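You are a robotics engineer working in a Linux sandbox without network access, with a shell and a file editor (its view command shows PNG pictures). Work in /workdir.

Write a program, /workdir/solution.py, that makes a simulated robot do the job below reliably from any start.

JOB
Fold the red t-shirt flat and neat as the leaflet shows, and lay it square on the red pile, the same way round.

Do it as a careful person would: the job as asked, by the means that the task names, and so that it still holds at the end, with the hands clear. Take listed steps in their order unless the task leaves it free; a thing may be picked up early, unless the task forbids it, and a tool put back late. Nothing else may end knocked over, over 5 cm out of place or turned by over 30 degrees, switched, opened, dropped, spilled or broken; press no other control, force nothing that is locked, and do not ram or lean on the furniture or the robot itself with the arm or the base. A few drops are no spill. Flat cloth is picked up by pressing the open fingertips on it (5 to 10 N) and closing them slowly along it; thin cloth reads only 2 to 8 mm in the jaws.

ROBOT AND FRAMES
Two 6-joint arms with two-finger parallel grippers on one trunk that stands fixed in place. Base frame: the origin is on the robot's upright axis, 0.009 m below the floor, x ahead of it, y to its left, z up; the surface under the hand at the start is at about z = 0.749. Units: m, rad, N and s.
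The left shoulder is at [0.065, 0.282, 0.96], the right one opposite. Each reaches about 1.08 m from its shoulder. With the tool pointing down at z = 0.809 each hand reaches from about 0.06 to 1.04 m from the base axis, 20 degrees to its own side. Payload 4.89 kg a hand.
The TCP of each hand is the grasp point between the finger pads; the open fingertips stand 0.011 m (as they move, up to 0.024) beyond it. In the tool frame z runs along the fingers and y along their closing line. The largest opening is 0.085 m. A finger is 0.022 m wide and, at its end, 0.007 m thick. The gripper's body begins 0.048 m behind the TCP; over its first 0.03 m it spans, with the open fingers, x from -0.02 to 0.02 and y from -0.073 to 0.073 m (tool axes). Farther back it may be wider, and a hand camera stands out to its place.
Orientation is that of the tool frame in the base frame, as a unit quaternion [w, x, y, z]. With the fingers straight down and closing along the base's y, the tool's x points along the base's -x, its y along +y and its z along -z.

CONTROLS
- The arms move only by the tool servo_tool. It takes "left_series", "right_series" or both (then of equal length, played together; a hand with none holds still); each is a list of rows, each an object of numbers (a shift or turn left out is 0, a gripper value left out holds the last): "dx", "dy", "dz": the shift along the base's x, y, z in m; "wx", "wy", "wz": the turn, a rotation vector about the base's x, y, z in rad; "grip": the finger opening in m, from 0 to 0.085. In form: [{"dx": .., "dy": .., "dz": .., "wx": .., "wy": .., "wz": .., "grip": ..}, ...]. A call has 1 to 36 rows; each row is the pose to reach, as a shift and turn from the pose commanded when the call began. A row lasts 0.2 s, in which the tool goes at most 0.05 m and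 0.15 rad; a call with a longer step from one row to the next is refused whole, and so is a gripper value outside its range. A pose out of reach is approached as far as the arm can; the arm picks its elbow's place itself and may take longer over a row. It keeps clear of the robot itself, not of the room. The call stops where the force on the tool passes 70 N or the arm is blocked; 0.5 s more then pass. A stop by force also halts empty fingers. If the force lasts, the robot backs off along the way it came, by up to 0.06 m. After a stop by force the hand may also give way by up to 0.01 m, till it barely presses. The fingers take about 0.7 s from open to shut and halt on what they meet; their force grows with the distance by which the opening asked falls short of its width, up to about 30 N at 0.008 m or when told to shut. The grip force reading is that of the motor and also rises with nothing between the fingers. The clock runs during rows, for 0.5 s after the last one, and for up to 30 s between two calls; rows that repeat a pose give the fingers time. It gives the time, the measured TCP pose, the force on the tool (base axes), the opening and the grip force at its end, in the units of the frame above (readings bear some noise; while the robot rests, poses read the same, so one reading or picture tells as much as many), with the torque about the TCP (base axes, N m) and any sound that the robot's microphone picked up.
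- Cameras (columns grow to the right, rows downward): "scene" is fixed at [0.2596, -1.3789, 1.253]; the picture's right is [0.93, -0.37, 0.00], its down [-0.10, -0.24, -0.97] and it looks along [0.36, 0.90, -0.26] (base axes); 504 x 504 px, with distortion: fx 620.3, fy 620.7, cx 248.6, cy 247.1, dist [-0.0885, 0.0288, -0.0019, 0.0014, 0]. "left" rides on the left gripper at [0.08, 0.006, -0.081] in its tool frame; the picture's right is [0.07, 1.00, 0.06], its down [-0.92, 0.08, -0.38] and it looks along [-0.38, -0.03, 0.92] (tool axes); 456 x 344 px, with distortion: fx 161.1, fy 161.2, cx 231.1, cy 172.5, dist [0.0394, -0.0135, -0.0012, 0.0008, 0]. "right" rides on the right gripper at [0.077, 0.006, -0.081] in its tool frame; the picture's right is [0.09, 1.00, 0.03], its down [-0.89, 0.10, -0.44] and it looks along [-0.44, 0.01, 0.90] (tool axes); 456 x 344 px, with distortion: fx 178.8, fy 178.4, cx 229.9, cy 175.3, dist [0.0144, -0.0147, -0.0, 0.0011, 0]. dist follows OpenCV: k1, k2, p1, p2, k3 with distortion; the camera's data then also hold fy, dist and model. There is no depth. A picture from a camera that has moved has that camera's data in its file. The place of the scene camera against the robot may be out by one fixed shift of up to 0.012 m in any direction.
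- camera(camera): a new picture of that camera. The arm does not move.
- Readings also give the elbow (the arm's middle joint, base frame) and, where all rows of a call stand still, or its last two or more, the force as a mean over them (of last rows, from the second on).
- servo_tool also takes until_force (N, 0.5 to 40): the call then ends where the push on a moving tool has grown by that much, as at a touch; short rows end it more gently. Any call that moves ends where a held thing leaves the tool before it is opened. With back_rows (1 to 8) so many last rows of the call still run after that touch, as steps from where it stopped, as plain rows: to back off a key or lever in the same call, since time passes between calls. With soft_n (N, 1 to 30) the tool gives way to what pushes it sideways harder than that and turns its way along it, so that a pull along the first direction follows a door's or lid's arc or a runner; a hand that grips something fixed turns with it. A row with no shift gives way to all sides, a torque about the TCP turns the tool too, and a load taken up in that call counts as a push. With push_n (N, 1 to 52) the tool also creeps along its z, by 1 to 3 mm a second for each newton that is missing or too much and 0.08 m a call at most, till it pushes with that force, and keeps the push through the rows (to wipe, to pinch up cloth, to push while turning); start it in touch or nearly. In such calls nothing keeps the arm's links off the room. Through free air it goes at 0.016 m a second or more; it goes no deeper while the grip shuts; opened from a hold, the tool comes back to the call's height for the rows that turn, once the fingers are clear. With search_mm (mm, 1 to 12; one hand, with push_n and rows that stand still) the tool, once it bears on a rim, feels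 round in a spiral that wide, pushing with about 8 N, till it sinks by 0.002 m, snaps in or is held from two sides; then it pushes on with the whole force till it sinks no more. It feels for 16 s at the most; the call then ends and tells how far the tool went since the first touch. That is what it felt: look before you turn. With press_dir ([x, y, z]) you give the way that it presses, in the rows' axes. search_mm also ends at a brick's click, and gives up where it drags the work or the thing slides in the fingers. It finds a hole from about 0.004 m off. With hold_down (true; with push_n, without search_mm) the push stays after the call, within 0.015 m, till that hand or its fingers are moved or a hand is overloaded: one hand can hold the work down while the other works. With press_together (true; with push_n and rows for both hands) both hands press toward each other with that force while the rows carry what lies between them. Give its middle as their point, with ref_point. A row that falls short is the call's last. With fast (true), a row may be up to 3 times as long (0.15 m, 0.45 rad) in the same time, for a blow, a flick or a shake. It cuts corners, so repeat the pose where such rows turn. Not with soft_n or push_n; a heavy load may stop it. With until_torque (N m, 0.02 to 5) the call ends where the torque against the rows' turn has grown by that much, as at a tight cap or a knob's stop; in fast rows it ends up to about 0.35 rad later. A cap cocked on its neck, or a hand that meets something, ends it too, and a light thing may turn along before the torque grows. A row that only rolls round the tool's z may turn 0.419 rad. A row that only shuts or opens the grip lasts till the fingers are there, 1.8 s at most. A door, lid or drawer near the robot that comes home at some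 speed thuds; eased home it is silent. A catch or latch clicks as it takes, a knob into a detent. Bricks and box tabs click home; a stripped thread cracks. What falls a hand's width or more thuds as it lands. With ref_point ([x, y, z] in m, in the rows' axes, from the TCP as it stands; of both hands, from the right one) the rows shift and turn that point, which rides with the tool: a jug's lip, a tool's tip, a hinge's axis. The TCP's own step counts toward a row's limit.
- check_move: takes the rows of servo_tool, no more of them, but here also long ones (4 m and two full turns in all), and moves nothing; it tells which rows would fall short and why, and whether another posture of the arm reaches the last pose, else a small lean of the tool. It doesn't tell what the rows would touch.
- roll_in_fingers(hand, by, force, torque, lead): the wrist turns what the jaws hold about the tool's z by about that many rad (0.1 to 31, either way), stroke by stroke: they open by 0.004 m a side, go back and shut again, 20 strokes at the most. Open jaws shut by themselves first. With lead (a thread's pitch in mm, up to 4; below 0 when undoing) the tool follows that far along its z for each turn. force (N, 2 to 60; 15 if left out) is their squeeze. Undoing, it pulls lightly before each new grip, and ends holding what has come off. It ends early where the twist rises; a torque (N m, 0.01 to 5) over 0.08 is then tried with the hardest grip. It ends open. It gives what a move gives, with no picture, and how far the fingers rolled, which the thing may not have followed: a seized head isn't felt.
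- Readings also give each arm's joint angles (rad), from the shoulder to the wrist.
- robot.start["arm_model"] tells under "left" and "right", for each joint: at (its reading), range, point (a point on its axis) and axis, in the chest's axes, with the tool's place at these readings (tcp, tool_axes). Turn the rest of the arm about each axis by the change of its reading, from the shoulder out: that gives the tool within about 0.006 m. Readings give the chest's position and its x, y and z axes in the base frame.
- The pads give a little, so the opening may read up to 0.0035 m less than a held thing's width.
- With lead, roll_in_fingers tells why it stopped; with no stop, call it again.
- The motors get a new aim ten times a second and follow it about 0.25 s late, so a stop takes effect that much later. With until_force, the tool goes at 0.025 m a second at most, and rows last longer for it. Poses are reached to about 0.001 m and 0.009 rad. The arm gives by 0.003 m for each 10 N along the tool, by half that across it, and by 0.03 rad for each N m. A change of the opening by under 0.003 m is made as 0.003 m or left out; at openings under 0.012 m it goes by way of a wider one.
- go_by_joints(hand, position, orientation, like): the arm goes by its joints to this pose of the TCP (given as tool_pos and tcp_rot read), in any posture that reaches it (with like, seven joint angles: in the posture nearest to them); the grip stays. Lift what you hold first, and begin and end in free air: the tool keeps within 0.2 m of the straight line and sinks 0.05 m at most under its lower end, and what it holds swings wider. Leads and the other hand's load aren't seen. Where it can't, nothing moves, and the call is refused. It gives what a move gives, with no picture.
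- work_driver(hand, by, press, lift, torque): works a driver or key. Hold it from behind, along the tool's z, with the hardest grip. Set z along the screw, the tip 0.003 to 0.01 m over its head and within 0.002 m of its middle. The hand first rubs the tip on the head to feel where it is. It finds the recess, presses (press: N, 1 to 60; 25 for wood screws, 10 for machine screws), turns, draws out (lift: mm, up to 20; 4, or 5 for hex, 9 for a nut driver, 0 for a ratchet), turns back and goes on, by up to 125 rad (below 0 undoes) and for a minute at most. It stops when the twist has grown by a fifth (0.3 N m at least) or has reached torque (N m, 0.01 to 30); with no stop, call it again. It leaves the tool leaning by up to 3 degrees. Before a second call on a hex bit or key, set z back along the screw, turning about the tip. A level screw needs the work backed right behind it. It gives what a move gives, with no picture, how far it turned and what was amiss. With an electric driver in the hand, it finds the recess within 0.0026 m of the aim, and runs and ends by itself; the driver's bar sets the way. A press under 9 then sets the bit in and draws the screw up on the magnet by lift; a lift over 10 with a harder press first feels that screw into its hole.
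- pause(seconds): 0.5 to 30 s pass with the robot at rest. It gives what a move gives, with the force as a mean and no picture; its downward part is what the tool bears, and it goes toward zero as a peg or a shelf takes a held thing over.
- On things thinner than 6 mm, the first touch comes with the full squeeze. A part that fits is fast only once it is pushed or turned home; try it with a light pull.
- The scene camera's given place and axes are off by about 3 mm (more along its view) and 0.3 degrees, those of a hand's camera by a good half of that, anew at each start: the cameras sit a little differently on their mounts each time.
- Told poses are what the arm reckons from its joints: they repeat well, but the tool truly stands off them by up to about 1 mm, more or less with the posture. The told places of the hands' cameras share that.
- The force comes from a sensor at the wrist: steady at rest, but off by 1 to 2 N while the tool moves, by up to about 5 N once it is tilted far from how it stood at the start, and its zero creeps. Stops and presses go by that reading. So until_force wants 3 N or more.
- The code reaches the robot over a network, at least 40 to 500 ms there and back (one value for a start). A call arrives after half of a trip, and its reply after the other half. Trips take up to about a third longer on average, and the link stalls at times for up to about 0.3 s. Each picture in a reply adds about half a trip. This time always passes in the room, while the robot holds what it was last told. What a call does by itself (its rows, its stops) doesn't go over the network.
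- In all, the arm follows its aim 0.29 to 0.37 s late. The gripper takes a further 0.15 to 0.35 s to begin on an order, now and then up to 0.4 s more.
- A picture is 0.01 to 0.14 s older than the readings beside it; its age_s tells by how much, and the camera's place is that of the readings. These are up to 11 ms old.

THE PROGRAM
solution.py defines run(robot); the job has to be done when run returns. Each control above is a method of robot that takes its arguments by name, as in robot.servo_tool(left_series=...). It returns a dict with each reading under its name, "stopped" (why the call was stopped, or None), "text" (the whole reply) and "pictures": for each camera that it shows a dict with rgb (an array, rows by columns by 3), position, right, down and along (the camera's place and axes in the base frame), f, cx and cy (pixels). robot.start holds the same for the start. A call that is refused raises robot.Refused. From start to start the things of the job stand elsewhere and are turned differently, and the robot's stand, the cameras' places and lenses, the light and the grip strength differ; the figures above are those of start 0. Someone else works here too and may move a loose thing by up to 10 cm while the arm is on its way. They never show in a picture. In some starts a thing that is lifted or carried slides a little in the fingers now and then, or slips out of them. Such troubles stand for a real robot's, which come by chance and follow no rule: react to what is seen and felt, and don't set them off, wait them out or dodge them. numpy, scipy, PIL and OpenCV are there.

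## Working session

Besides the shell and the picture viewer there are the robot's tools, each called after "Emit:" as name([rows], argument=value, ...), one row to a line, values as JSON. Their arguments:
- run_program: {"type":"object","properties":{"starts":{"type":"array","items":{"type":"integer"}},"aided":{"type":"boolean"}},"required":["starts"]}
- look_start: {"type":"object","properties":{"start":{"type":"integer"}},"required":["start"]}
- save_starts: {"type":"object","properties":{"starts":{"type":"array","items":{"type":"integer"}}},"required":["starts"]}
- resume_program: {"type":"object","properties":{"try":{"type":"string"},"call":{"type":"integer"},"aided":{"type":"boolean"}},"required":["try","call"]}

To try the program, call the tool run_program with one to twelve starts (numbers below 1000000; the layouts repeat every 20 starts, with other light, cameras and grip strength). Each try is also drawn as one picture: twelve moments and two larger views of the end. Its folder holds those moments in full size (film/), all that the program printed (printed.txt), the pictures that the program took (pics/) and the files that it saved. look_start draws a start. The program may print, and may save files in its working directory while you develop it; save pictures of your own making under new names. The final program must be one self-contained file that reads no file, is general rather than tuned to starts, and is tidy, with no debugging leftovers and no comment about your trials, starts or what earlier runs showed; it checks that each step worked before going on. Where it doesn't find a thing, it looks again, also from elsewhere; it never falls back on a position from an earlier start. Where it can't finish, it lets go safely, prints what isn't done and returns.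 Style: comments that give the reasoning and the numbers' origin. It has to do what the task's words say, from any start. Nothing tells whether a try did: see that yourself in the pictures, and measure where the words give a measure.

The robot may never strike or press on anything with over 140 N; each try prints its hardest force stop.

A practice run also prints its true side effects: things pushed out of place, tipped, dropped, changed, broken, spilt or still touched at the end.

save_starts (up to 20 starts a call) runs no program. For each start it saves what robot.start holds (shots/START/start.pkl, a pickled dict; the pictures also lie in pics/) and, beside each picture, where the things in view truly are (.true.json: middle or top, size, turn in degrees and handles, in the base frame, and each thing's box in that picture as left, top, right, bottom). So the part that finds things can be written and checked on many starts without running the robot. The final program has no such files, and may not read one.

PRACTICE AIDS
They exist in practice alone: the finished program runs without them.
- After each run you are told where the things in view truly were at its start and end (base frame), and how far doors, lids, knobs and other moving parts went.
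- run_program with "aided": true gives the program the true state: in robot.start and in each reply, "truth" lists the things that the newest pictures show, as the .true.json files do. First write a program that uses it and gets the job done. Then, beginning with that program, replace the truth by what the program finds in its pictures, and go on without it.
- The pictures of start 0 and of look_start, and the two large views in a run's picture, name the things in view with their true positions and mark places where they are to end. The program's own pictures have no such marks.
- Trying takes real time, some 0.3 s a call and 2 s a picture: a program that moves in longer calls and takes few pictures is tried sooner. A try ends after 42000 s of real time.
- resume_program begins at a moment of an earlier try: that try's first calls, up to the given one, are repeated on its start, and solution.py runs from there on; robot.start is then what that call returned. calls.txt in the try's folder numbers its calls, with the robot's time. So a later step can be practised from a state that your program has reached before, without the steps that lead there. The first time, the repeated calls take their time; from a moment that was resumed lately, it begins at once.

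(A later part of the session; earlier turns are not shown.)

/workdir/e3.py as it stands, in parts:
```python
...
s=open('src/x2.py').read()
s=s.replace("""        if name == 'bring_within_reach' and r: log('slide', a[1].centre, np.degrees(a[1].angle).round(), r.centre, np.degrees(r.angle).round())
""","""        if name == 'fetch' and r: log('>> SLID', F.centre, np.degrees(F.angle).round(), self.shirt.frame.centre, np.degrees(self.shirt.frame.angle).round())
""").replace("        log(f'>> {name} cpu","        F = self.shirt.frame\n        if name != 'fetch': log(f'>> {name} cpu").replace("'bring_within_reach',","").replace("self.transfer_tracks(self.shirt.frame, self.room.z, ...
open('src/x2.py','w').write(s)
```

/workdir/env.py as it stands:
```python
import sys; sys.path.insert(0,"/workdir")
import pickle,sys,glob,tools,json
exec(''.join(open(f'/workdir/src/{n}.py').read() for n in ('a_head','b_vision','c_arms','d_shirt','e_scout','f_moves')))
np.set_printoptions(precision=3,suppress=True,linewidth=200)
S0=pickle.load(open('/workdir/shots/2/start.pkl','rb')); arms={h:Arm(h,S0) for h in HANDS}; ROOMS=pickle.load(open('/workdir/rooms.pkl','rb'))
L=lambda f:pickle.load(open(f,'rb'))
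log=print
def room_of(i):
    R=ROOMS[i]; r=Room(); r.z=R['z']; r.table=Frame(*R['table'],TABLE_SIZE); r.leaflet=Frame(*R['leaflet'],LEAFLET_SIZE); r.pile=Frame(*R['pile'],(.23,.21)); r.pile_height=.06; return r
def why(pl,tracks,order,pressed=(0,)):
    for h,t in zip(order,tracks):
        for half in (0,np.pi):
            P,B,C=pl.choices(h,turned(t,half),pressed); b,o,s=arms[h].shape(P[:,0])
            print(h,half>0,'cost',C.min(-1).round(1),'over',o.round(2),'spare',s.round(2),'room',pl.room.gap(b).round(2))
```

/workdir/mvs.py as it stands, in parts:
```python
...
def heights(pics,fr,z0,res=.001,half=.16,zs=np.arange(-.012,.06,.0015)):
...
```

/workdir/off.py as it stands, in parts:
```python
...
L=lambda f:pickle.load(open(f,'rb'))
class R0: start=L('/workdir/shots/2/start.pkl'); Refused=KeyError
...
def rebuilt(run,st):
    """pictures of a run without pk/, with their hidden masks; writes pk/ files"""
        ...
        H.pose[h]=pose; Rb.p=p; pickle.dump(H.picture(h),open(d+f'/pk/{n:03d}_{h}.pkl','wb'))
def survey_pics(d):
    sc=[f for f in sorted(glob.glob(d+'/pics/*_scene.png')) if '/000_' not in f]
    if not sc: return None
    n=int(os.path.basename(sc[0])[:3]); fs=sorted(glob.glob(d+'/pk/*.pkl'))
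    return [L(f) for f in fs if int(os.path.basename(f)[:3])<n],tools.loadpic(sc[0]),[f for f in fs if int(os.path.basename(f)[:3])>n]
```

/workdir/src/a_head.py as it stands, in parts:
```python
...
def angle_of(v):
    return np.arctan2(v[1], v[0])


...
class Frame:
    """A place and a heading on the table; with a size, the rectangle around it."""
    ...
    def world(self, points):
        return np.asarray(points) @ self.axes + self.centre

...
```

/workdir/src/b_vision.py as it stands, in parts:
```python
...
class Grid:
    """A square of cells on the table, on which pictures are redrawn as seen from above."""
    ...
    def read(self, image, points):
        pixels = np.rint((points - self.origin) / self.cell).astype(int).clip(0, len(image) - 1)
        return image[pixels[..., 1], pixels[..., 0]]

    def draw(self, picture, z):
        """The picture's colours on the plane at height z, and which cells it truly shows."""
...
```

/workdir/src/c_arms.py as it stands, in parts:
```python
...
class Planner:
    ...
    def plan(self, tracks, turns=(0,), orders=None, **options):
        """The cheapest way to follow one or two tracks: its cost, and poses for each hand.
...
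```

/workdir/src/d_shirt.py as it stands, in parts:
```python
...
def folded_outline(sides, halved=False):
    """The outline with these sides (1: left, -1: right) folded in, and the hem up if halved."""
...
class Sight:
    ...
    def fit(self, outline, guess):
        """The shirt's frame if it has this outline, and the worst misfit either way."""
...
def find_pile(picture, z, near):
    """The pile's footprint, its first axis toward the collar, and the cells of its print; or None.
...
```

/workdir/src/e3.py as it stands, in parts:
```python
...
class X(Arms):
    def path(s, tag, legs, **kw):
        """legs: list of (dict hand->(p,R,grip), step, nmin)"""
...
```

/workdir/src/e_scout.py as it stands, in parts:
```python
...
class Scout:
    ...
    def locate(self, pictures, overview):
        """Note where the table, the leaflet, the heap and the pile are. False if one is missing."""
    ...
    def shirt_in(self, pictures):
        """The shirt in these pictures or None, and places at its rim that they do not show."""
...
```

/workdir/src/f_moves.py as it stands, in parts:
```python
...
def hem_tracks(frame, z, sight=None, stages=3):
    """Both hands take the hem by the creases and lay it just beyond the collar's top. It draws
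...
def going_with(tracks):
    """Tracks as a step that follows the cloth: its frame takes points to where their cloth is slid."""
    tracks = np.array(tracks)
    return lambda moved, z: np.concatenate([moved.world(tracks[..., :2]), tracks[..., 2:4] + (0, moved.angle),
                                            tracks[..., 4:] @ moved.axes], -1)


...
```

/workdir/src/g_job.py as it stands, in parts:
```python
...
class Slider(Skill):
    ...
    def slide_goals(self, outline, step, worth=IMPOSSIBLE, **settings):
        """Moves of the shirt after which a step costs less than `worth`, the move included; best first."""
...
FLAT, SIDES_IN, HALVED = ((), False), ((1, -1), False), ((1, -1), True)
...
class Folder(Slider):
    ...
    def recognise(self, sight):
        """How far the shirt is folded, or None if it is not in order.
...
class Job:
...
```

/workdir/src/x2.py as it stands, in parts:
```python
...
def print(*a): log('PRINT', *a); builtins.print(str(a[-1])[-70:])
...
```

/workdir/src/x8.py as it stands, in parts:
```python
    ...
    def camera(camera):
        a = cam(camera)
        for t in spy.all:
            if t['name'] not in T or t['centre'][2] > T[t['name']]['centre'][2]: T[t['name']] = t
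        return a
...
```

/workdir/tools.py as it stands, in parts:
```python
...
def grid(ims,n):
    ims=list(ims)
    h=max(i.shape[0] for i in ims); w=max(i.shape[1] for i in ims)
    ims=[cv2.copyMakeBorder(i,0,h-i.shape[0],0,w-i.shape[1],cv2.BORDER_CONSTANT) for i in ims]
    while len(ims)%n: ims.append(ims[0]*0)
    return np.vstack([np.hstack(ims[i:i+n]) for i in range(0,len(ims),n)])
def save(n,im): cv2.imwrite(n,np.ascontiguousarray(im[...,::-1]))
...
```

View /workdir/v/a.png

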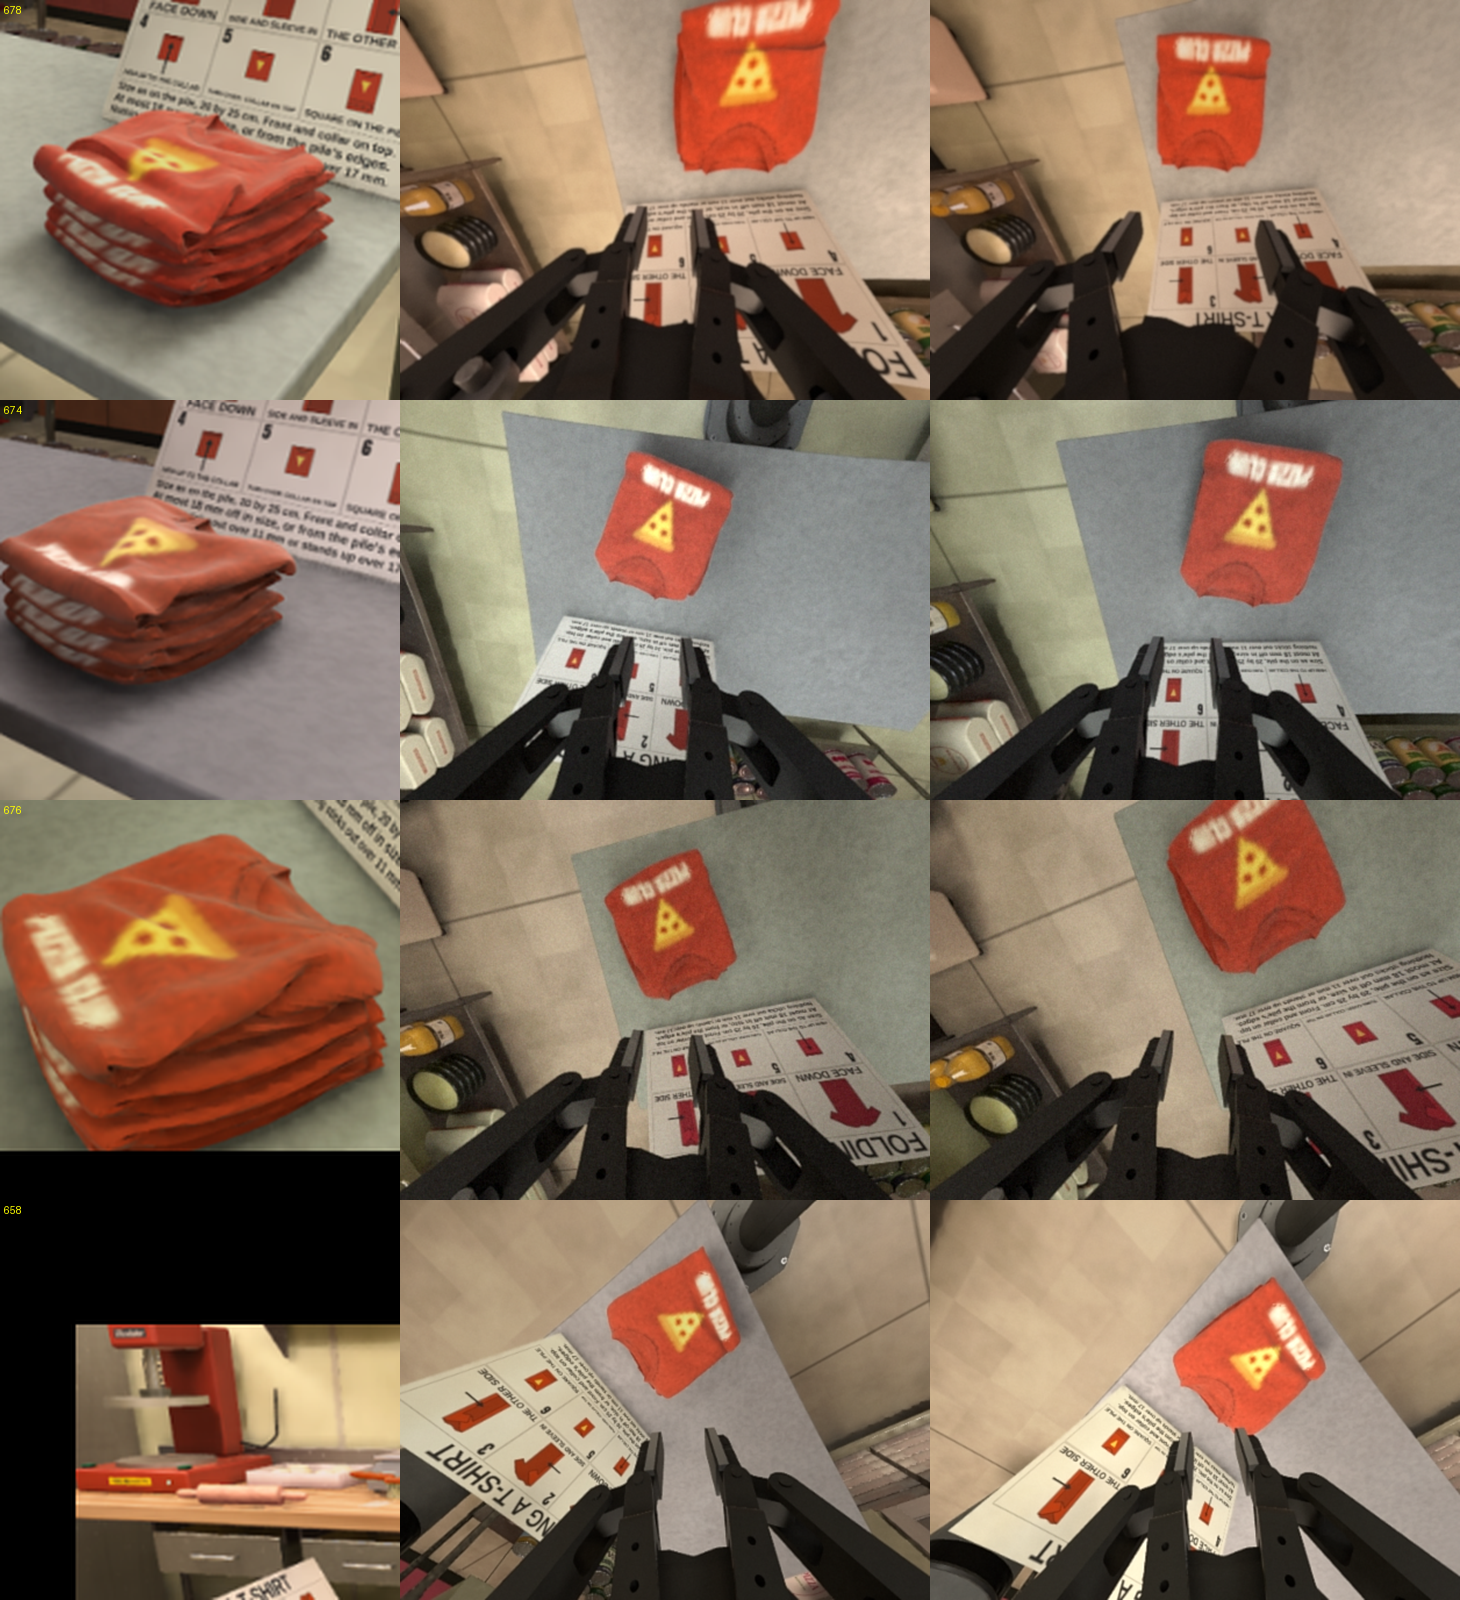

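```bash
cd /workdir && cut -c1-240 mvs.py; echo ----; cut -c1-240 endnum.py; echo ----; cut -c1-240 ends.py; tail -3 runs/063_start678/calls.txt
```

```text
"""mvs.py file:x,y,angle ..."""
exec(open('/workdir/env.py').read())
def heights(pics,fr,z0,res=.001,half=.16,zs=np.arange(-.012,.06,.0015)):
    s=np.arange(half,-half,-res); xy=fr.world(lattice(s,s)); vol=[]; cols=[]; reds=[]
    for dz in zs:
        ims=[];ms=[];cs=[]
        for p in pics:
            u,v,sh=project(p,np.dstack([xy,np.full(xy.shape[:2],z0+dz)])); u=u.astype('f4'); v=v.astype('f4')
            c=cv2.remap(p['rgb'].astype('f4'),u,v,cv2.INTER_CUBIC); sh&=cv2.remap(p['hidden'],u,v,cv2.INTER_NEAREST)==0
            g=np.log(np.maximum(c,0).sum(-1)+20); g=cv2.GaussianBlur(g,(0,0),1.0)-cv2.GaussianBlur(g,(0,0),3.5); g/=np.sqrt(cv2.GaussianBlur(g*g,(0,0),4)+1e-5)
            ims.append(g*sh); ms.append(sh); cs.append(c*sh[...,None])
        ims=np.array(ims); n=np.sum(ms,0); vol.append(cv2.GaussianBlur(((ims.sum(0)**2-(ims**2).sum(0))/np.maximum(n*(n-1),1)).astype('f4'),(0,0),4.5))
        cols.append(np.sum(cs,0)/np.maximum(n,1)[...,None]); reds.append(ndimage.binary_fill_holes(np.all([((c[...,0]-c[...,1])/(c[...,0]+c[...,1]+2)>.22)|~m for c,m in zip(cs,ms)],0)))
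    vol=np.array(vol); k=vol.argmax(0); k=cv2.medianBlur(k.astype('u1'),7)
    col=np.take_along_axis(np.array(cols),k[None,...,None].astype(int),0)[0]; ok=np.take_along_axis(np.array(reds),k[None].astype(int),0)[0]&(vol.max(0)>.2)
    return zs[k],col,ok
def render(f,fr):
    pics,c,z,truth=L(f); H,col,ok=heights(pics,fr,z)
    hm=cv2.applyColorMap(np.clip(H/.05*255,0,255).astype('u1'),cv2.COLORMAP_JET)[...,::-1]*ok[...,None]; out=[]
    for im in (np.clip(col,0,255).astype('u1'),hm.astype('u1')):
        im=np.ascontiguousarray(im); cv2.rectangle(im,(160-107,160-122),(160+107,160+122),(255,255,255),1); out.append(im)
    inner=ok.copy(); inner[:50]=inner[275:]=False; inner[:,:62]=inner[:,258:]=False
    t=[t for t in truth if t['name']=='red t-shirt']
    print(f,'height pct 5/50/90/99',(np.percentile(H[inner],[5,50,90,99])*1000).round(),*([round((t[0]['top_z']-z)*1000),(fr.local(np.array(t[0]['corners']))*1000).round().astype(int).tolist()] if t else []))
    cv2.putText(out[0],f.split('/',1)[1].replace('_start','/'),(3,14),0,.5,(255,255,0),1)
    return np.vstack(out)
if __name__=='__main__':
    ims=[]
    for a in sys.argv[1:]:
        if ':' in a: f,q=a.split(':'); q=eval(q); fr=Frame(q[:2],np.radians(q[2]))
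        else: f=a
        ims.append(render(f,fr))
    tools.save('v/a.png',tools.grid(ims,min(len(ims),6)))
----
exec(open('/workdir/off.py').read())
import re
for f in sorted(sum((glob.glob(g) for g in sys.argv[1:]),[])):
    pics,c,z,T=L(f); P=[t for t in T if t['name'].startswith('folded')]
    if not P: continue
    P=max(P,key=lambda t:t['centre'][2]); F=Frame(P['centre'][:2],np.radians(P['yaw']+90)); t=[t for t in T if t['name']=='red t-shirt'][0]
    mm=lambda v:str(np.rint(np.array(v)*1000).astype(int).tolist()).replace(' ','')
    lg=open(f[:-7]+'log.txt').read(); w=re.findall(r'w(0\.\d+)',[l for l in lg.split('\n') if '] put_on_pile' in l][-1])
    print(f[5:-8].replace('_start','/'),'est',mm(F.local(c)),'mid',mm(F.local(np.array(t['centre']))),'neck',mm(F.local(np.array(t['neck']))),'hem',mm(F.local(np.array(t['own_corners'][:2]))),'top',mm(t['top_z']-P['foot_top_z'][1]),w)
print(t); print(P)
----
"""ends.py 'glob of .mvs' : colour + height in the true pile frame"""
import sys; A=sys.argv[1:]; sys.argv=sys.argv[:1]; __name__='x'
exec(open('/workdir/mvs.py').read())
ims=[]
for g in A:
  for f in sorted(glob.glob(g)):
    T=L(f)[3]; p=max((t for t in T if t['name'].startswith('folded')),key=lambda t:t['centre'][2]); fr=Frame(p['centre'][:2],np.radians(p['yaw']+90))
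    ims.append(render(f,fr)); t=[t for t in T if t['name']=='red t-shirt'][0]; print('    own',(fr.local(np.array(t['own_corners']+[t['neck']]))*1000).round().astype(int).tolist(),'ztop err',round(1000*(L(f)[2]-p['foot_top_z'][1])))
tools.save('v/a.png',tools.grid(ims,min(len(ims),6)))
132 364.6 s servo_tool
133 364.7 s camera
134 367.6 s servo_tool
```

Emit:
save_starts(starts=[670,671,672,673,674,675,676,677,678,679,680])

```text
shots/670: start.pkl, pics/000_scene.true.json, pics/000_right.true.json, pics/000_left.true.json
shots/671: start.pkl, pics/000_scene.true.json, pics/000_right.true.json, pics/000_left.true.json
shots/672: start.pkl, pics/000_scene.true.json, pics/000_right.true.json, pics/000_left.true.json
shots/673: start.pkl, pics/000_scene.true.json, pics/000_right.true.json, pics/000_left.true.json
shots/674: start.pkl, pics/000_scene.true.json, pics/000_right.true.json, pics/000_left.true.json
shots/675: start.pkl, pics/000_scene.true.json, pics/000_right.true.json, pics/000_left.true.json
shots/676: start.pkl, pics/000_scene.true.json, pics/000_right.true.json, pics/000_left.true.json
shots/677: start.pkl, pics/000_scene.true.json, pics/000_right.true.json, pics/000_left.true.json
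shots/678: start.pkl, pics/000_scene.true.json, pics/000_right.true.json, pics/000_left.true.json
shots/679: start.pkl, pics/000_scene.true.json, pics/000_right.true.json, pics/000_left.true.json
shots/680: start.pkl, pics/000_scene.true.json, pics/000_right.true.json, pics/000_left.true.json
```

```bash
cd /workdir && python3 endnum.py 'runs/041_*/end.mvs' 'runs/050_*/end.mvs' | cut -c1-330; ls runs/063_start678/pics | tail -10; for f in $(ls runs/063_start678/pics/*.json | tail -4); do python3 -c "
import json,sys; p=json.load(open('$f')); p=p.get('camera_data',p); print('$f',p['position'])"; done; cat mkroom.py | cut -c1-200
```

```text
148_right.json
148_right.png
150_right.json
150_right.png
152_right.json
152_right.png
154_right.json
154_right.png
160_right.json
160_right.png
runs/063_start678/pics/150_right.json [0.6538, -0.3289, 1.1514]
runs/063_start678/pics/152_right.json [0.6307, -0.5356, 1.1515]
runs/063_start678/pics/154_right.json [0.6231, -0.429, 1.2123]
runs/063_start678/pics/160_right.json [0.6117, -0.529, 1.2114]
"""mkroom.py run start z pile_call shirtx shirty calls..."""
exec(open('/workdir/env.py').read())
run,st,z,pc=sys.argv[1:5]; z=float(z); d=f'runs/{run}_start{st}'
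P=lambda n:L(glob.glob(f'{d}/pk/{int(n):03d}_*.pkl')[0])
pics=[P(n) for n in (2,3,5,6)]
sc=[f for f in sorted(glob.glob(d+'/pics/*scene.png'))][1]
sh=find_shirts(pics,z); allp=pics+[tools.loadpic(sc)]
t=find_table(allp,z,sh[0]); l=find_leaflet(allp,z,t); sh=find_shirts(pics,z,t); p,pr=find_pile(P(pc),z+.055,sh[1])
R=dict(z=z,table=(t.centre,t.angle),leaflet=(l.centre,l.angle),pile=(p.centre,p.angle),heap=(sh[0],0))
print(R,p.size); ROOMS[int(st)]=R; pickle.dump(ROOMS,open('rooms.pkl','wb'))Traceback (most recent call last):
  File "/workdir/endnum.py", line 10, in <module>
    print(t); print(P)
          ^
NameError: name 't' is not defined. Did you mean: 'T'?
```

```bash
cd /workdir && sed -n '/def sight_pile/,/def check_unmoved/p' src/e_scout.py | head -60; cat > t51.py <<'EOF'
from off import *
src=open('mvs.py').read(); exec(src[src.index('def heights'):src.index('def render')])
TOPZ={670:.793,671:.799,672:.797,673:.799,674:.786,675:.789,676:.789,677:.791,678:.782,679:.792,680:.793}
ims=[]
for st,zc in TOPZ.items():
    d=f'runs/063_start{st}'
    if not os.path.exists(d+'/pk'): rebuilt('063',st)
    fs=sorted(glob.glob(d+'/pk/*.pkl')); n=[int(os.path.basename(f)[:3]) for f in fs]
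    k=max(k for k in range(1,len(n)) if n[k]-n[k-1]<=3 and np.linalg.norm(np.subtract(L(fs[k])['position'],L(fs[k-1])['position']))>.06)
    j=k-1
    while n[j]-n[j-1]<=3: j-=1
    pics=[L(f) for f in fs[j:k+1]]; z=zc+.0105
    fr,_=find_pile(pics[0],z+.02,np.array(pics[-1]['position'][:2])-[.02,0])
    H,col,ok=heights(pics,fr,z); inner=ok.copy(); inner[:52]=inner[270:]=False; inner[:,:68]=inner[:,252:]=False
    p=np.percentile(H[inner],[5,50,90,99])*1000
    print(st,n[j:k+1],'size',(fr.size*1000).round(),'height 5/50/90/99',p.round(),'stands up',round(p[3]-p[1]))
    hm=cv2.applyColorMap(np.clip(H/.05*255,0,255).astype('u1'),cv2.COLORMAP_JET)[...,::-1]*ok[...,None]
    c=np.ascontiguousarray(np.clip(col,0,255).astype('u1')); cv2.putText(c,str(st),(3,14),0,.5,(255,255,0),1); ims.append(np.vstack([c,hm.astype('u1')]))
tools.save('v/a.png',tools.grid(ims,6))
EOF
python3 t51.py
```

```text
    def sight_pile(self, shirt=None):
        """The pile's footprint and print. A shirt that was sighted is left out: close by, the two would merge."""
        room = self.room
        for height, back in ((0.48, 0), (0.6, 0.05), (0.7, 0.15)):
            picture = self.hands.look(room.pile.centre, height, room.pile.centre - back * room.table.axes[0])
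            if shirt:
                picture = greyed(picture, shirt.rim, room.z + CLOTH_HEIGHT)
            found = find_pile(picture, room.z + room.pile_height - 0.005, room.pile.centre)
            if found:
                return found
        raise Setback('the pile was not recognised')

    def measure_pile(self, shirt=None):
        self.room.pile, self.pile_print = self.sight_pile(shirt)

    def silhouette(self):
        """The rim of the pile and of what lies on it, in the pile's frame. Each half is seen from
        straight above its side, so that a flap that hangs down there shows as well."""
        room, pile = self.room, self.room.pile
        grid = Grid(pile.centre, 0.28, 0.002)
        halves = []
        for side in (1, -1):
            picture = self.hands.look(pile.world((0.02, side * pile.size[1] / 2)), 0.42)
            seen, _, _ = cloth_from_above(grid, [picture], room.z + room.pile_height - FOLDED_HEIGHT / 2,
                                          room.table.outside(grid.xy) < -0.005)
            if not seen.any():
                raise Setback('the pile is no longer where it was seen')
            rim = pile.local(grid.outline(ndimage.binary_opening(seen, iterations=2)))
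            halves.append(rim[side * rim[:, 1] > 0])
        return np.vstack(halves)

    def pile_has_moved(self, pictures):
        """Whether half of the pile's pizza print is missing from its place, as after a shift of 3 cm."""
        room = self.room
        grid = Grid(room.pile.centre, 0.3, 0.004)
        within = room.table.outside(grid.xy) < -0.06
        _, count, printed = cloth_from_above(grid, pictures, room.z + room.pile_height, within)
        return grid.read((count > 0) & ~printed[0], self.pile_print).mean() > 0.5

    def shirt_in(self, pictures):
        """The shirt in these pictures or None, and places at its rim that they do not show."""
        room = self.room
        grid = Grid(self.shirt_at, 0.6, 0.002)
        within = (room.table.outside(grid.xy) < 0.03) & (room.leaflet.outside(grid.xy) > 0)
        common, count, printed = cloth_from_above(grid, pictures, room.z + CLOTH_HEIGHT, within)
        common = ndimage.binary_opening(common & (room.pile.outside(grid.xy) > 0.012), iterations=2)
        found = blobs(ndimage.binary_fill_holes(common), 0.012 / grid.cell ** 2)
        if not found:
            return None, []
        mask = max(found, key=np.sum)
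        unseen = ndimage.binary_dilation(mask, iterations=4) & (count == 0)
        return Sight(grid, mask, printed, room.table), grid.xy[unseen]

    def sight_shirt(self):
        """The whole shirt, from above and from either side, so that only its footprint counts;
        or None if it is not on the table."""
        hands, table = self.hands, self.room.table
        for target in (self.shirt_at, *table.world([(-0.1, 0.3), (-0.1, 0), (0.15, 0.2)])):
            self.shirt_at = target
            pictures = [hands.look(target, 0.62)]
670 [158, 160, 162] size [232. 220.] height 5/50/90/99 [12. 19. 24. 36.] stands up 16
671 [140, 142, 144] size [239. 210.] height 5/50/90/99 [10. 19. 27. 46.] stands up 27
672 [141, 144, 146] size [242. 215.] height 5/50/90/99 [13. 24. 31. 39.] stands up 15
673 [140, 142, 144] size [237. 224.] height 5/50/90/99 [19. 28. 36. 48.] stands up 20
674 [150, 152, 154] size [241. 225.] height 5/50/90/99 [10. 27. 36. 46.] stands up 19
675 [141, 144, 146] size [243. 200.] height 5/50/90/99 [15. 25. 33. 52.] stands up 27
676 [141, 143, 145] size [237. 201.] height 5/50/90/99 [12. 25. 34. 54.] stands up 28
677 [149, 151, 153] size [237. 204.] height 5/50/90/99 [19. 27. 33. 43.] stands up 16
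678 [148, 150, 152, 154] size [235. 214.] height 5/50/90/99 [18. 28. 36. 58.] stands up 30
679 [158, 160, 162, 164] size [231. 203.] height 5/50/90/99 [18. 27. 34. 49.] stands up 22
680 [151, 153, 155, 157] size [237. 210.] height 5/50/90/99 [21. 31. 39. 54.] stands up 22
```

View /workdir/v/a.png

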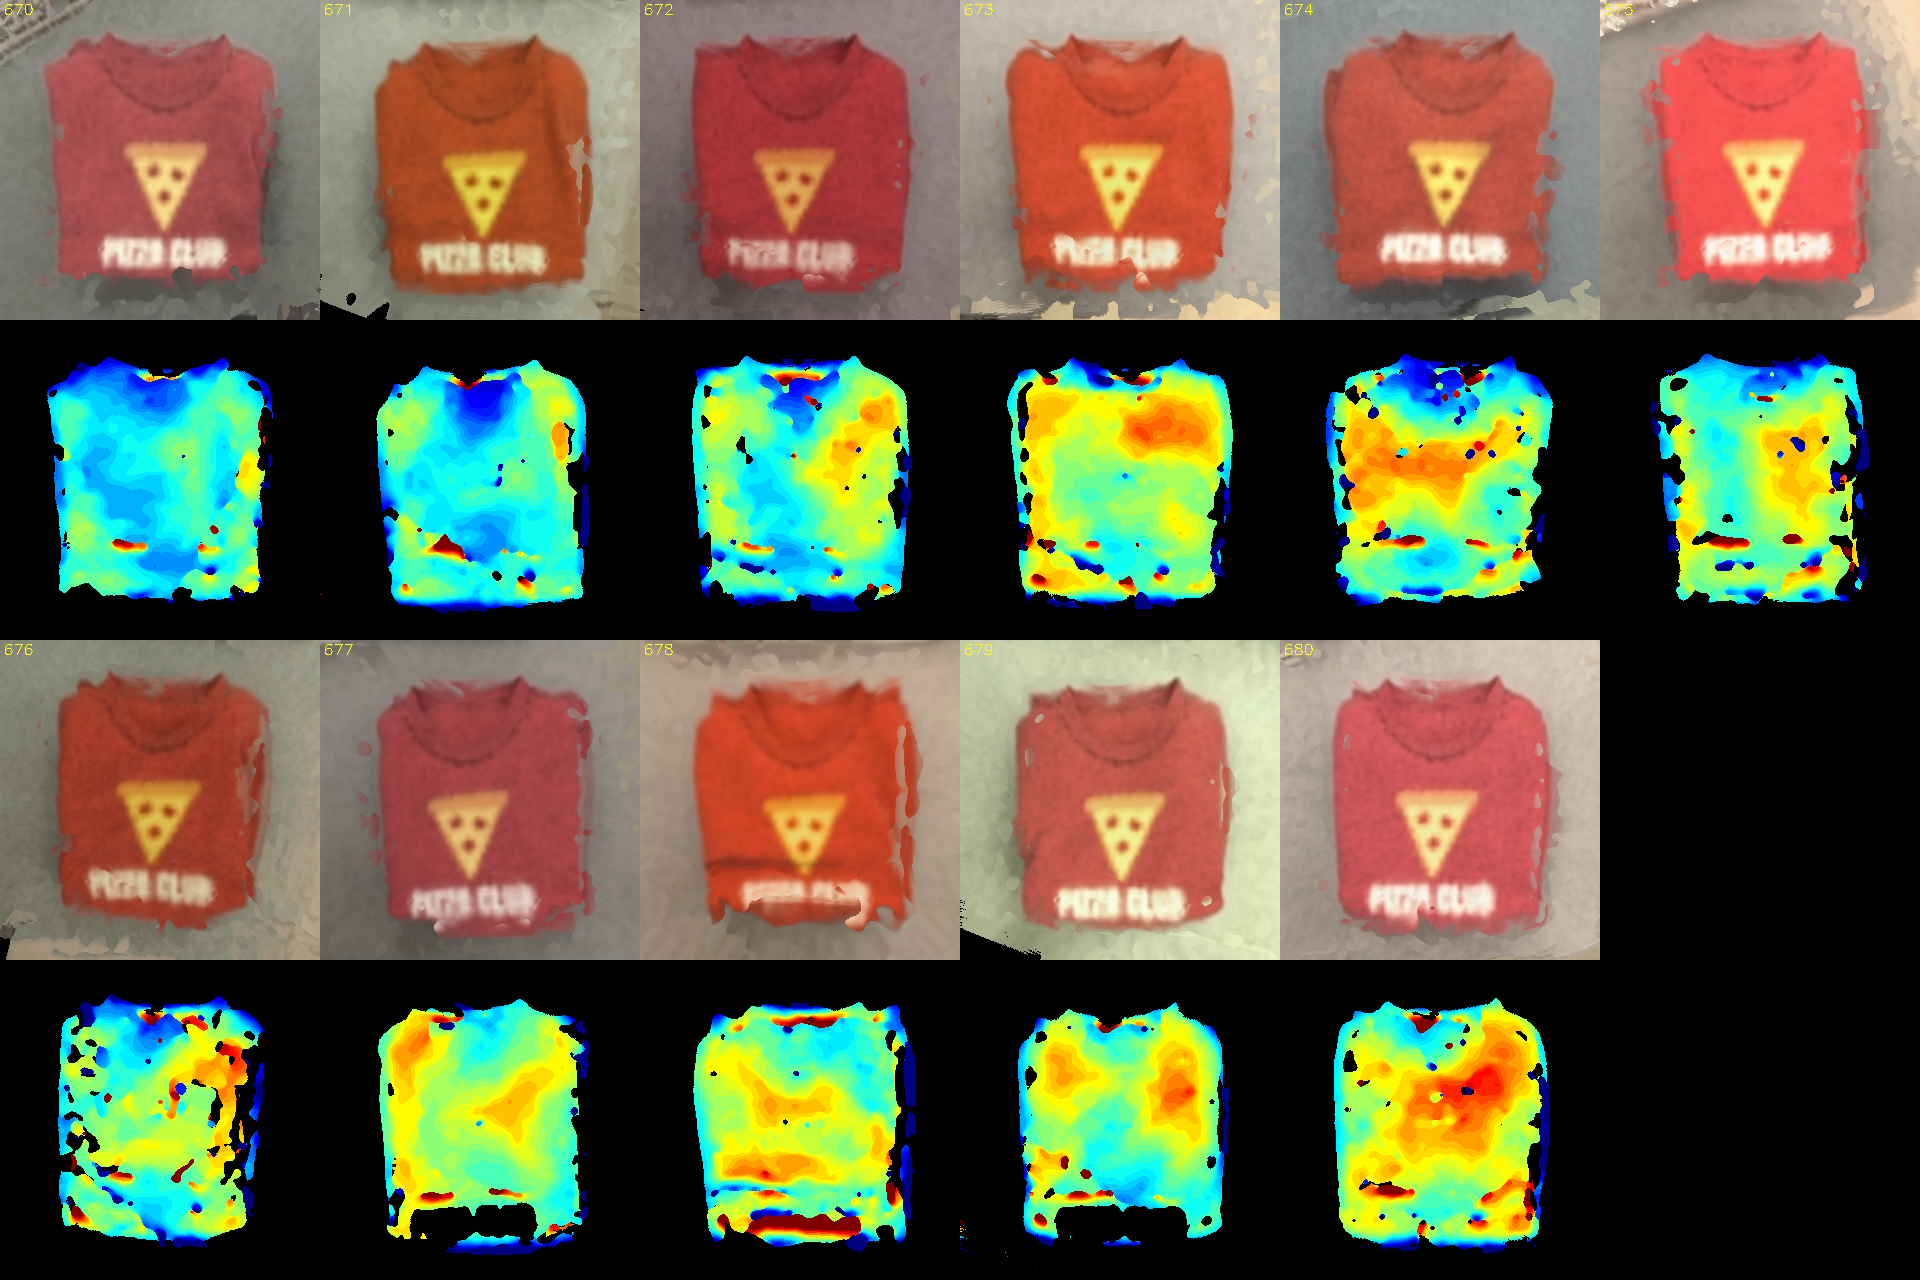

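```bash
cd /workdir && cat > solution.py <<'EOF'
def run(robot):
    for t in robot.camera(camera='scene').get('truth', []):
        if 't-shirt' in t['name']:
            print({k: v for k, v in t.items() if k not in ('box',)})
EOF
```

```text
(no output)
```

Emit:
resume_program(try="063_start678", call=134, aided=true)

```text
start 678: the program ran to its end; ended at 368 s after 1 calls; force stops 0; side effects: none; picture: runs/065_start678/film.png
truly, at the start (base frame, m): red t-shirt middle [0.719, -0.055, 0.76], its own corners (two of the hem, then the upper outer ends) [[0.643, -0.028, 0.732], [0.705, -0.082, 0.734], [0.7, -0.139, 0.731], [0.671, 0.039, 0.731]], the middle of its top edge [0.816, -0.088, 0.74], 18% lying open; folded red t-shirt middle [0.586, -0.533, 0.782], turned -96.0 degrees; folded red t-shirt middle [0.588, -0.542, 0.761], turned -95.0 degrees; folded red t-shirt middle [0.594, -0.538, 0.741], turned -98.0 degrees
truly, at the end (base frame, m): red t-shirt middle [0.59, -0.527, 0.806], its own corners (two of the hem, then the upper outer ends) [[0.711, -0.528, 0.805], [0.699, -0.6, 0.803], [0.627, -0.502, 0.815], [0.609, -0.553, 0.801]], the middle of its top edge [0.712, -0.558, 0.805], 27% lying open; folded red t-shirt middle [0.602, -0.536, 0.782], turned -102.0 degrees; folded red t-shirt middle [0.603, -0.55, 0.761], turned -101.0 degrees; folded red t-shirt middle [0.61, -0.543, 0.741], turned -104.0 degrees
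{'name': 'red t-shirt', 'centre': [0.59, -0.527, 0.806], 'corners': [[0.467, -0.602, 0.81], [0.693, -0.651, 0.8], [0.728, -0.467, 0.798], [0.52, -0.414, 0.803]], 'top_z': 0.829, 'own_corners': [[0.711, -0.528, 0.805], [0.699, -0.6, 0.803], [0.627, -0.502, 0.815], [0.609, -0.553, 0.801]], 'lies_open': 0.27, 'neck': [0.712, -0.558, 0.805]}
{'name': 'folded red t-shirt', 'centre': [0.602, -0.536, 0.782], 'size': [0.215, 0.244, 0.021], 'yaw': -102.0, 'tilt': 0, 'foot_top_z': [0.772, 0.792]}
{'name': 'folded red t-shirt', 'centre': [0.603, -0.55, 0.761], 'size': [0.215, 0.244, 0.021], 'yaw': -101.0, 'tilt': 0, 'foot_top_z': [0.749, 0.773]}
{'name': 'folded red t-shirt', 'centre': [0.61, -0.543, 0.741], 'size': [0.215, 0.244, 0.021], 'yaw': -104.0, 'tilt': 0, 'foot_top_z': [0.729, 0.752]}
```

```bash
cd /workdir && cp final_v3.py solution.py && md5sum solution.py runs/063_start680/solution.py
```

```text
5076392f85f061d64c86ec02c7c5e8c4  solution.py
5076392f85f061d64c86ec02c7c5e8c4  runs/063_start680/solution.py
```

```bash
cd /workdir && cat > t52.py <<'EOF'
from off import *
d='runs/063_start667'
if not os.path.exists(d+'/pk'): rebuilt('063',667)
pics,scene,rest=survey_pics(d)
import inspect
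src=open('src/e_scout.py').read(); i=src.index('def survey'); print(src[i:i+2200])
print([os.path.basename(f) for f in rest[-12:]], len(rest))
EOF
python3 t52.py; tail -42 runs/063_start667/calls.txt | tr '\n' ';'
```

```text
def survey(self):
        """Look around from above the leaflet's height till all is found, then feel the heights."""
        hands, room = self.hands, self.room
        pictures = []
        for ahead, aside in ((0.5, 0.22), (0.68, 0.25), (0.95, 0.3), (0.6, 0.6), (1.0, 0.0)):
            hands.go({hand: hands.viewpoint(hand, np.array([ahead, aside * SIDE[hand] - 0.1]), 0.65,
                                            np.array([0.65, 0.3 * SIDE[hand] - 0.05]))[1] for hand in HANDS}, WIDE_OPEN)
            pictures += [hands.picture(hand) for hand in HANDS]
            if len(pictures) > 4:
                overview = hands.robot.camera(camera='scene')['pictures']['scene']
                if self.locate(pictures, overview):
                    break
        else:
            raise GiveUp('the shirt, the pile and the leaflet were not all found')
        spots = room.spots(0.08)
        apart = np.linalg.norm(spots - self.shirt_at, axis=1)
        room.z = self.feel(spots[apart > 0.3], apart[apart > 0.3], room.z)
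        self.locate(pictures, overview)
        room.pile_height = self.feel_pile()
        self.measure_pile()

    def feel(self, spots, dislike, rough_z):
        """The height of the surface, by a touch at the handiest of some spots."""
        tracks = np.array([[[pose_at(spot, rough_z + 0.03, (0, 1))]] for spot in spots])
        cost, plan = self.planner.plan(tracks[np.argmin(self.planner.rough_cost(tracks) + dislike)])
        if cost > IMPOSSIBLE:
            raise GiveUp('the table or the pile is out of reach')
        (hand, (pose,)), = plan.items()
        self.hands.go({hand: pose}, PINCH_OPENING)
        touched = self.hands.follow({hand: [raised(pose, -0.065)]}, 0.002, until_force=4)
        # A leaning finger touches with the corner of its 22 mm wide tip.
        lean = np.linalg.norm(pose[4:])
        z = self.hands.pose[hand][2] + tip_rise(PINCH_OPENING) - 0.011 * np.sin(lean)
        self.hands.follow({hand: [raised(pose, 0.06)]})
        if not touched:
            raise Setback('no surface was felt where one was seen')
        return z

    def feel_pile(self):
        room = self.room
        return self.feel(room.pile.world([(0, 0), 
['617_left.pkl', '619_right.pkl', '621_left.pkl', '622_right.pkl', '628_left.pkl', '630_left.pkl', '632_right.pkl', '634_left.pkl', '635_right.pkl', '643_left.pkl', '646_left.pkl', '648_right.pkl'] 188
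552 1519.1 s camera;553 1521.0 s servo_tool;554 1522.5 s servo_tool;555 1525.6 s servo_tool;556 1526.7 s servo_tool;557 1530.7 s servo_tool;558 1533.2 s servo_tool;559 1538.1 s servo_tool;560 1538.3 s camera;561 1541.8 s servo_tool;562 1542.0 s camera;563 1546.2 s servo_tool;564 1546.4 s camera;565 1561.7 s servo_tool;566 1562.0 s camera;567 1562.3 s camera;568 1567.2 s servo_tool;569 1568.7 s servo_tool;570 1570.2 s servo_tool;571 1574.2 s servo_tool;572 1579.3 s servo_tool;573 1579.6 s camera;574 1582.3 s servo_tool;575 1582.5 s camera;576 1586.3 s servo_tool;577 1586.5 s camera;578 1593.0 s servo_tool;579 1593.2 s camera;580 1593.5 s camera;581 1595.5 s servo_tool;582 1596.9 s servo_tool;583 1600.0 s servo_tool;584 1601.0 s servo_tool;585 1605.1 s servo_tool;586 1607.6 s servo_tool;587 1613.7 s servo_tool;588 1614.0 s camera;589 1616.7 s servo_tool;590 1616.9 s camera;591 1621.1 s servo_tool;592 1621.3 s camera;593 1627.2 s servo_tool;
```

```bash
cd /workdir && cat > t52.py <<'EOF'
from off import *
d='runs/063_start667'
pics,scene,rest=survey_pics(d)
job=Job(R0); r=job.room; r.z=.740; job.scout.locate(pics,scene); r.pile_height=.06
r.pile=Frame((.716,-.276),np.radians(-23),(.23,.21))
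f=lambda F:(F.centre,F.angle)
R=L('rooms.pkl'); R[667]=dict(z=r.z,table=f(r.table),leaflet=f(r.leaflet),pile=f(r.pile),heap=([1.04,.087],.45)); pickle.dump(R,open('rooms.pkl','wb'))
P=lambda *ns:[L(glob.glob(f'{d}/pk/{n}_*')[0]) for n in ns]
job.scout.shirt_at=np.array([.94,.01]); s=job.scout.shirt_in(P(643,646,648))[0]
sh=job.shirt; sh.laid_by='hem'; sh.folds=2; sh.frame=Frame((.93,.02),angle_of((-.28,-.35)))
print(job.folder.recognise(s),sh.frame.centre,np.degrees(sh.frame.angle), s.fit(folded_outline(*SIDES_IN),sh.frame)[1])
tr=np.array(hem_tracks(sh.frame,r.z,s,7)); print('span',np.linalg.norm(tr[0,0,:2]-tr[1,0,:2]), job.folder.planner.plan(tr)[0])
outline=sh.frame.world(folded_outline(*SIDES_IN))
for name,t in (('seen',tr),('model',hem_tracks(sh.frame,r.z,None,7))):
    g=job.folder.slide_goals(outline,going_with(t)); print(name,[(x.world(outline.mean(0)).round(2).tolist(),round(np.degrees(x.angle))) for x in g])
G=Grid(np.array([.88,-.05]),.5,.002); ims=[np.clip(G.draw(p,r.z)[0],0,255).astype('u1') for p in P(617,630,646)]
tools.save('v/a.png',tools.grid(ims,3))
EOF
time python3 t52.py
```

```text
((1, -1), False) [0.943 0.012] -129.60499993442076 0.021122824681012065
span 0.13386494126544132 544.9584690157759
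seen []
model []
real	0m8.406s
user	0m7.597s
sys	0m0.938s
```

View /workdir/v/a.png

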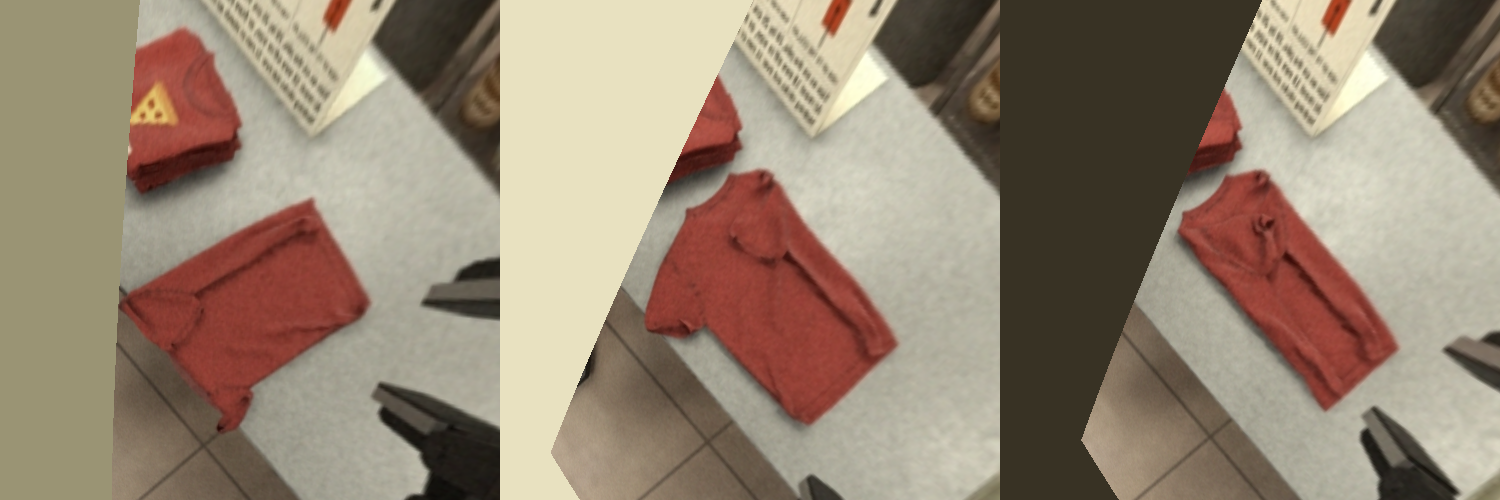

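```bash
cd /workdir && cmp solution.py runs/063_start680/solution.py && echo "same as tested" && python3 -c "import solution; print(callable(solution.run))"; awk 'length>120' solution.py | wc -l; grep -n -i -E "open\(|pickle|truth|debug|start [0-9]|trial" solution.py; grep -n -E "^(import|from) " solution.py
```

```text
same as tested
True
0
2:import contextlib
3:import functools
4:import itertools
6:import cv2
7:import numpy as np
8:from scipy import ndimage, optimize
9:from scipy.interpolate import interp1d
10:from scipy.spatial import cKDTree
11:from scipy.spatial.transform import Rotation
```

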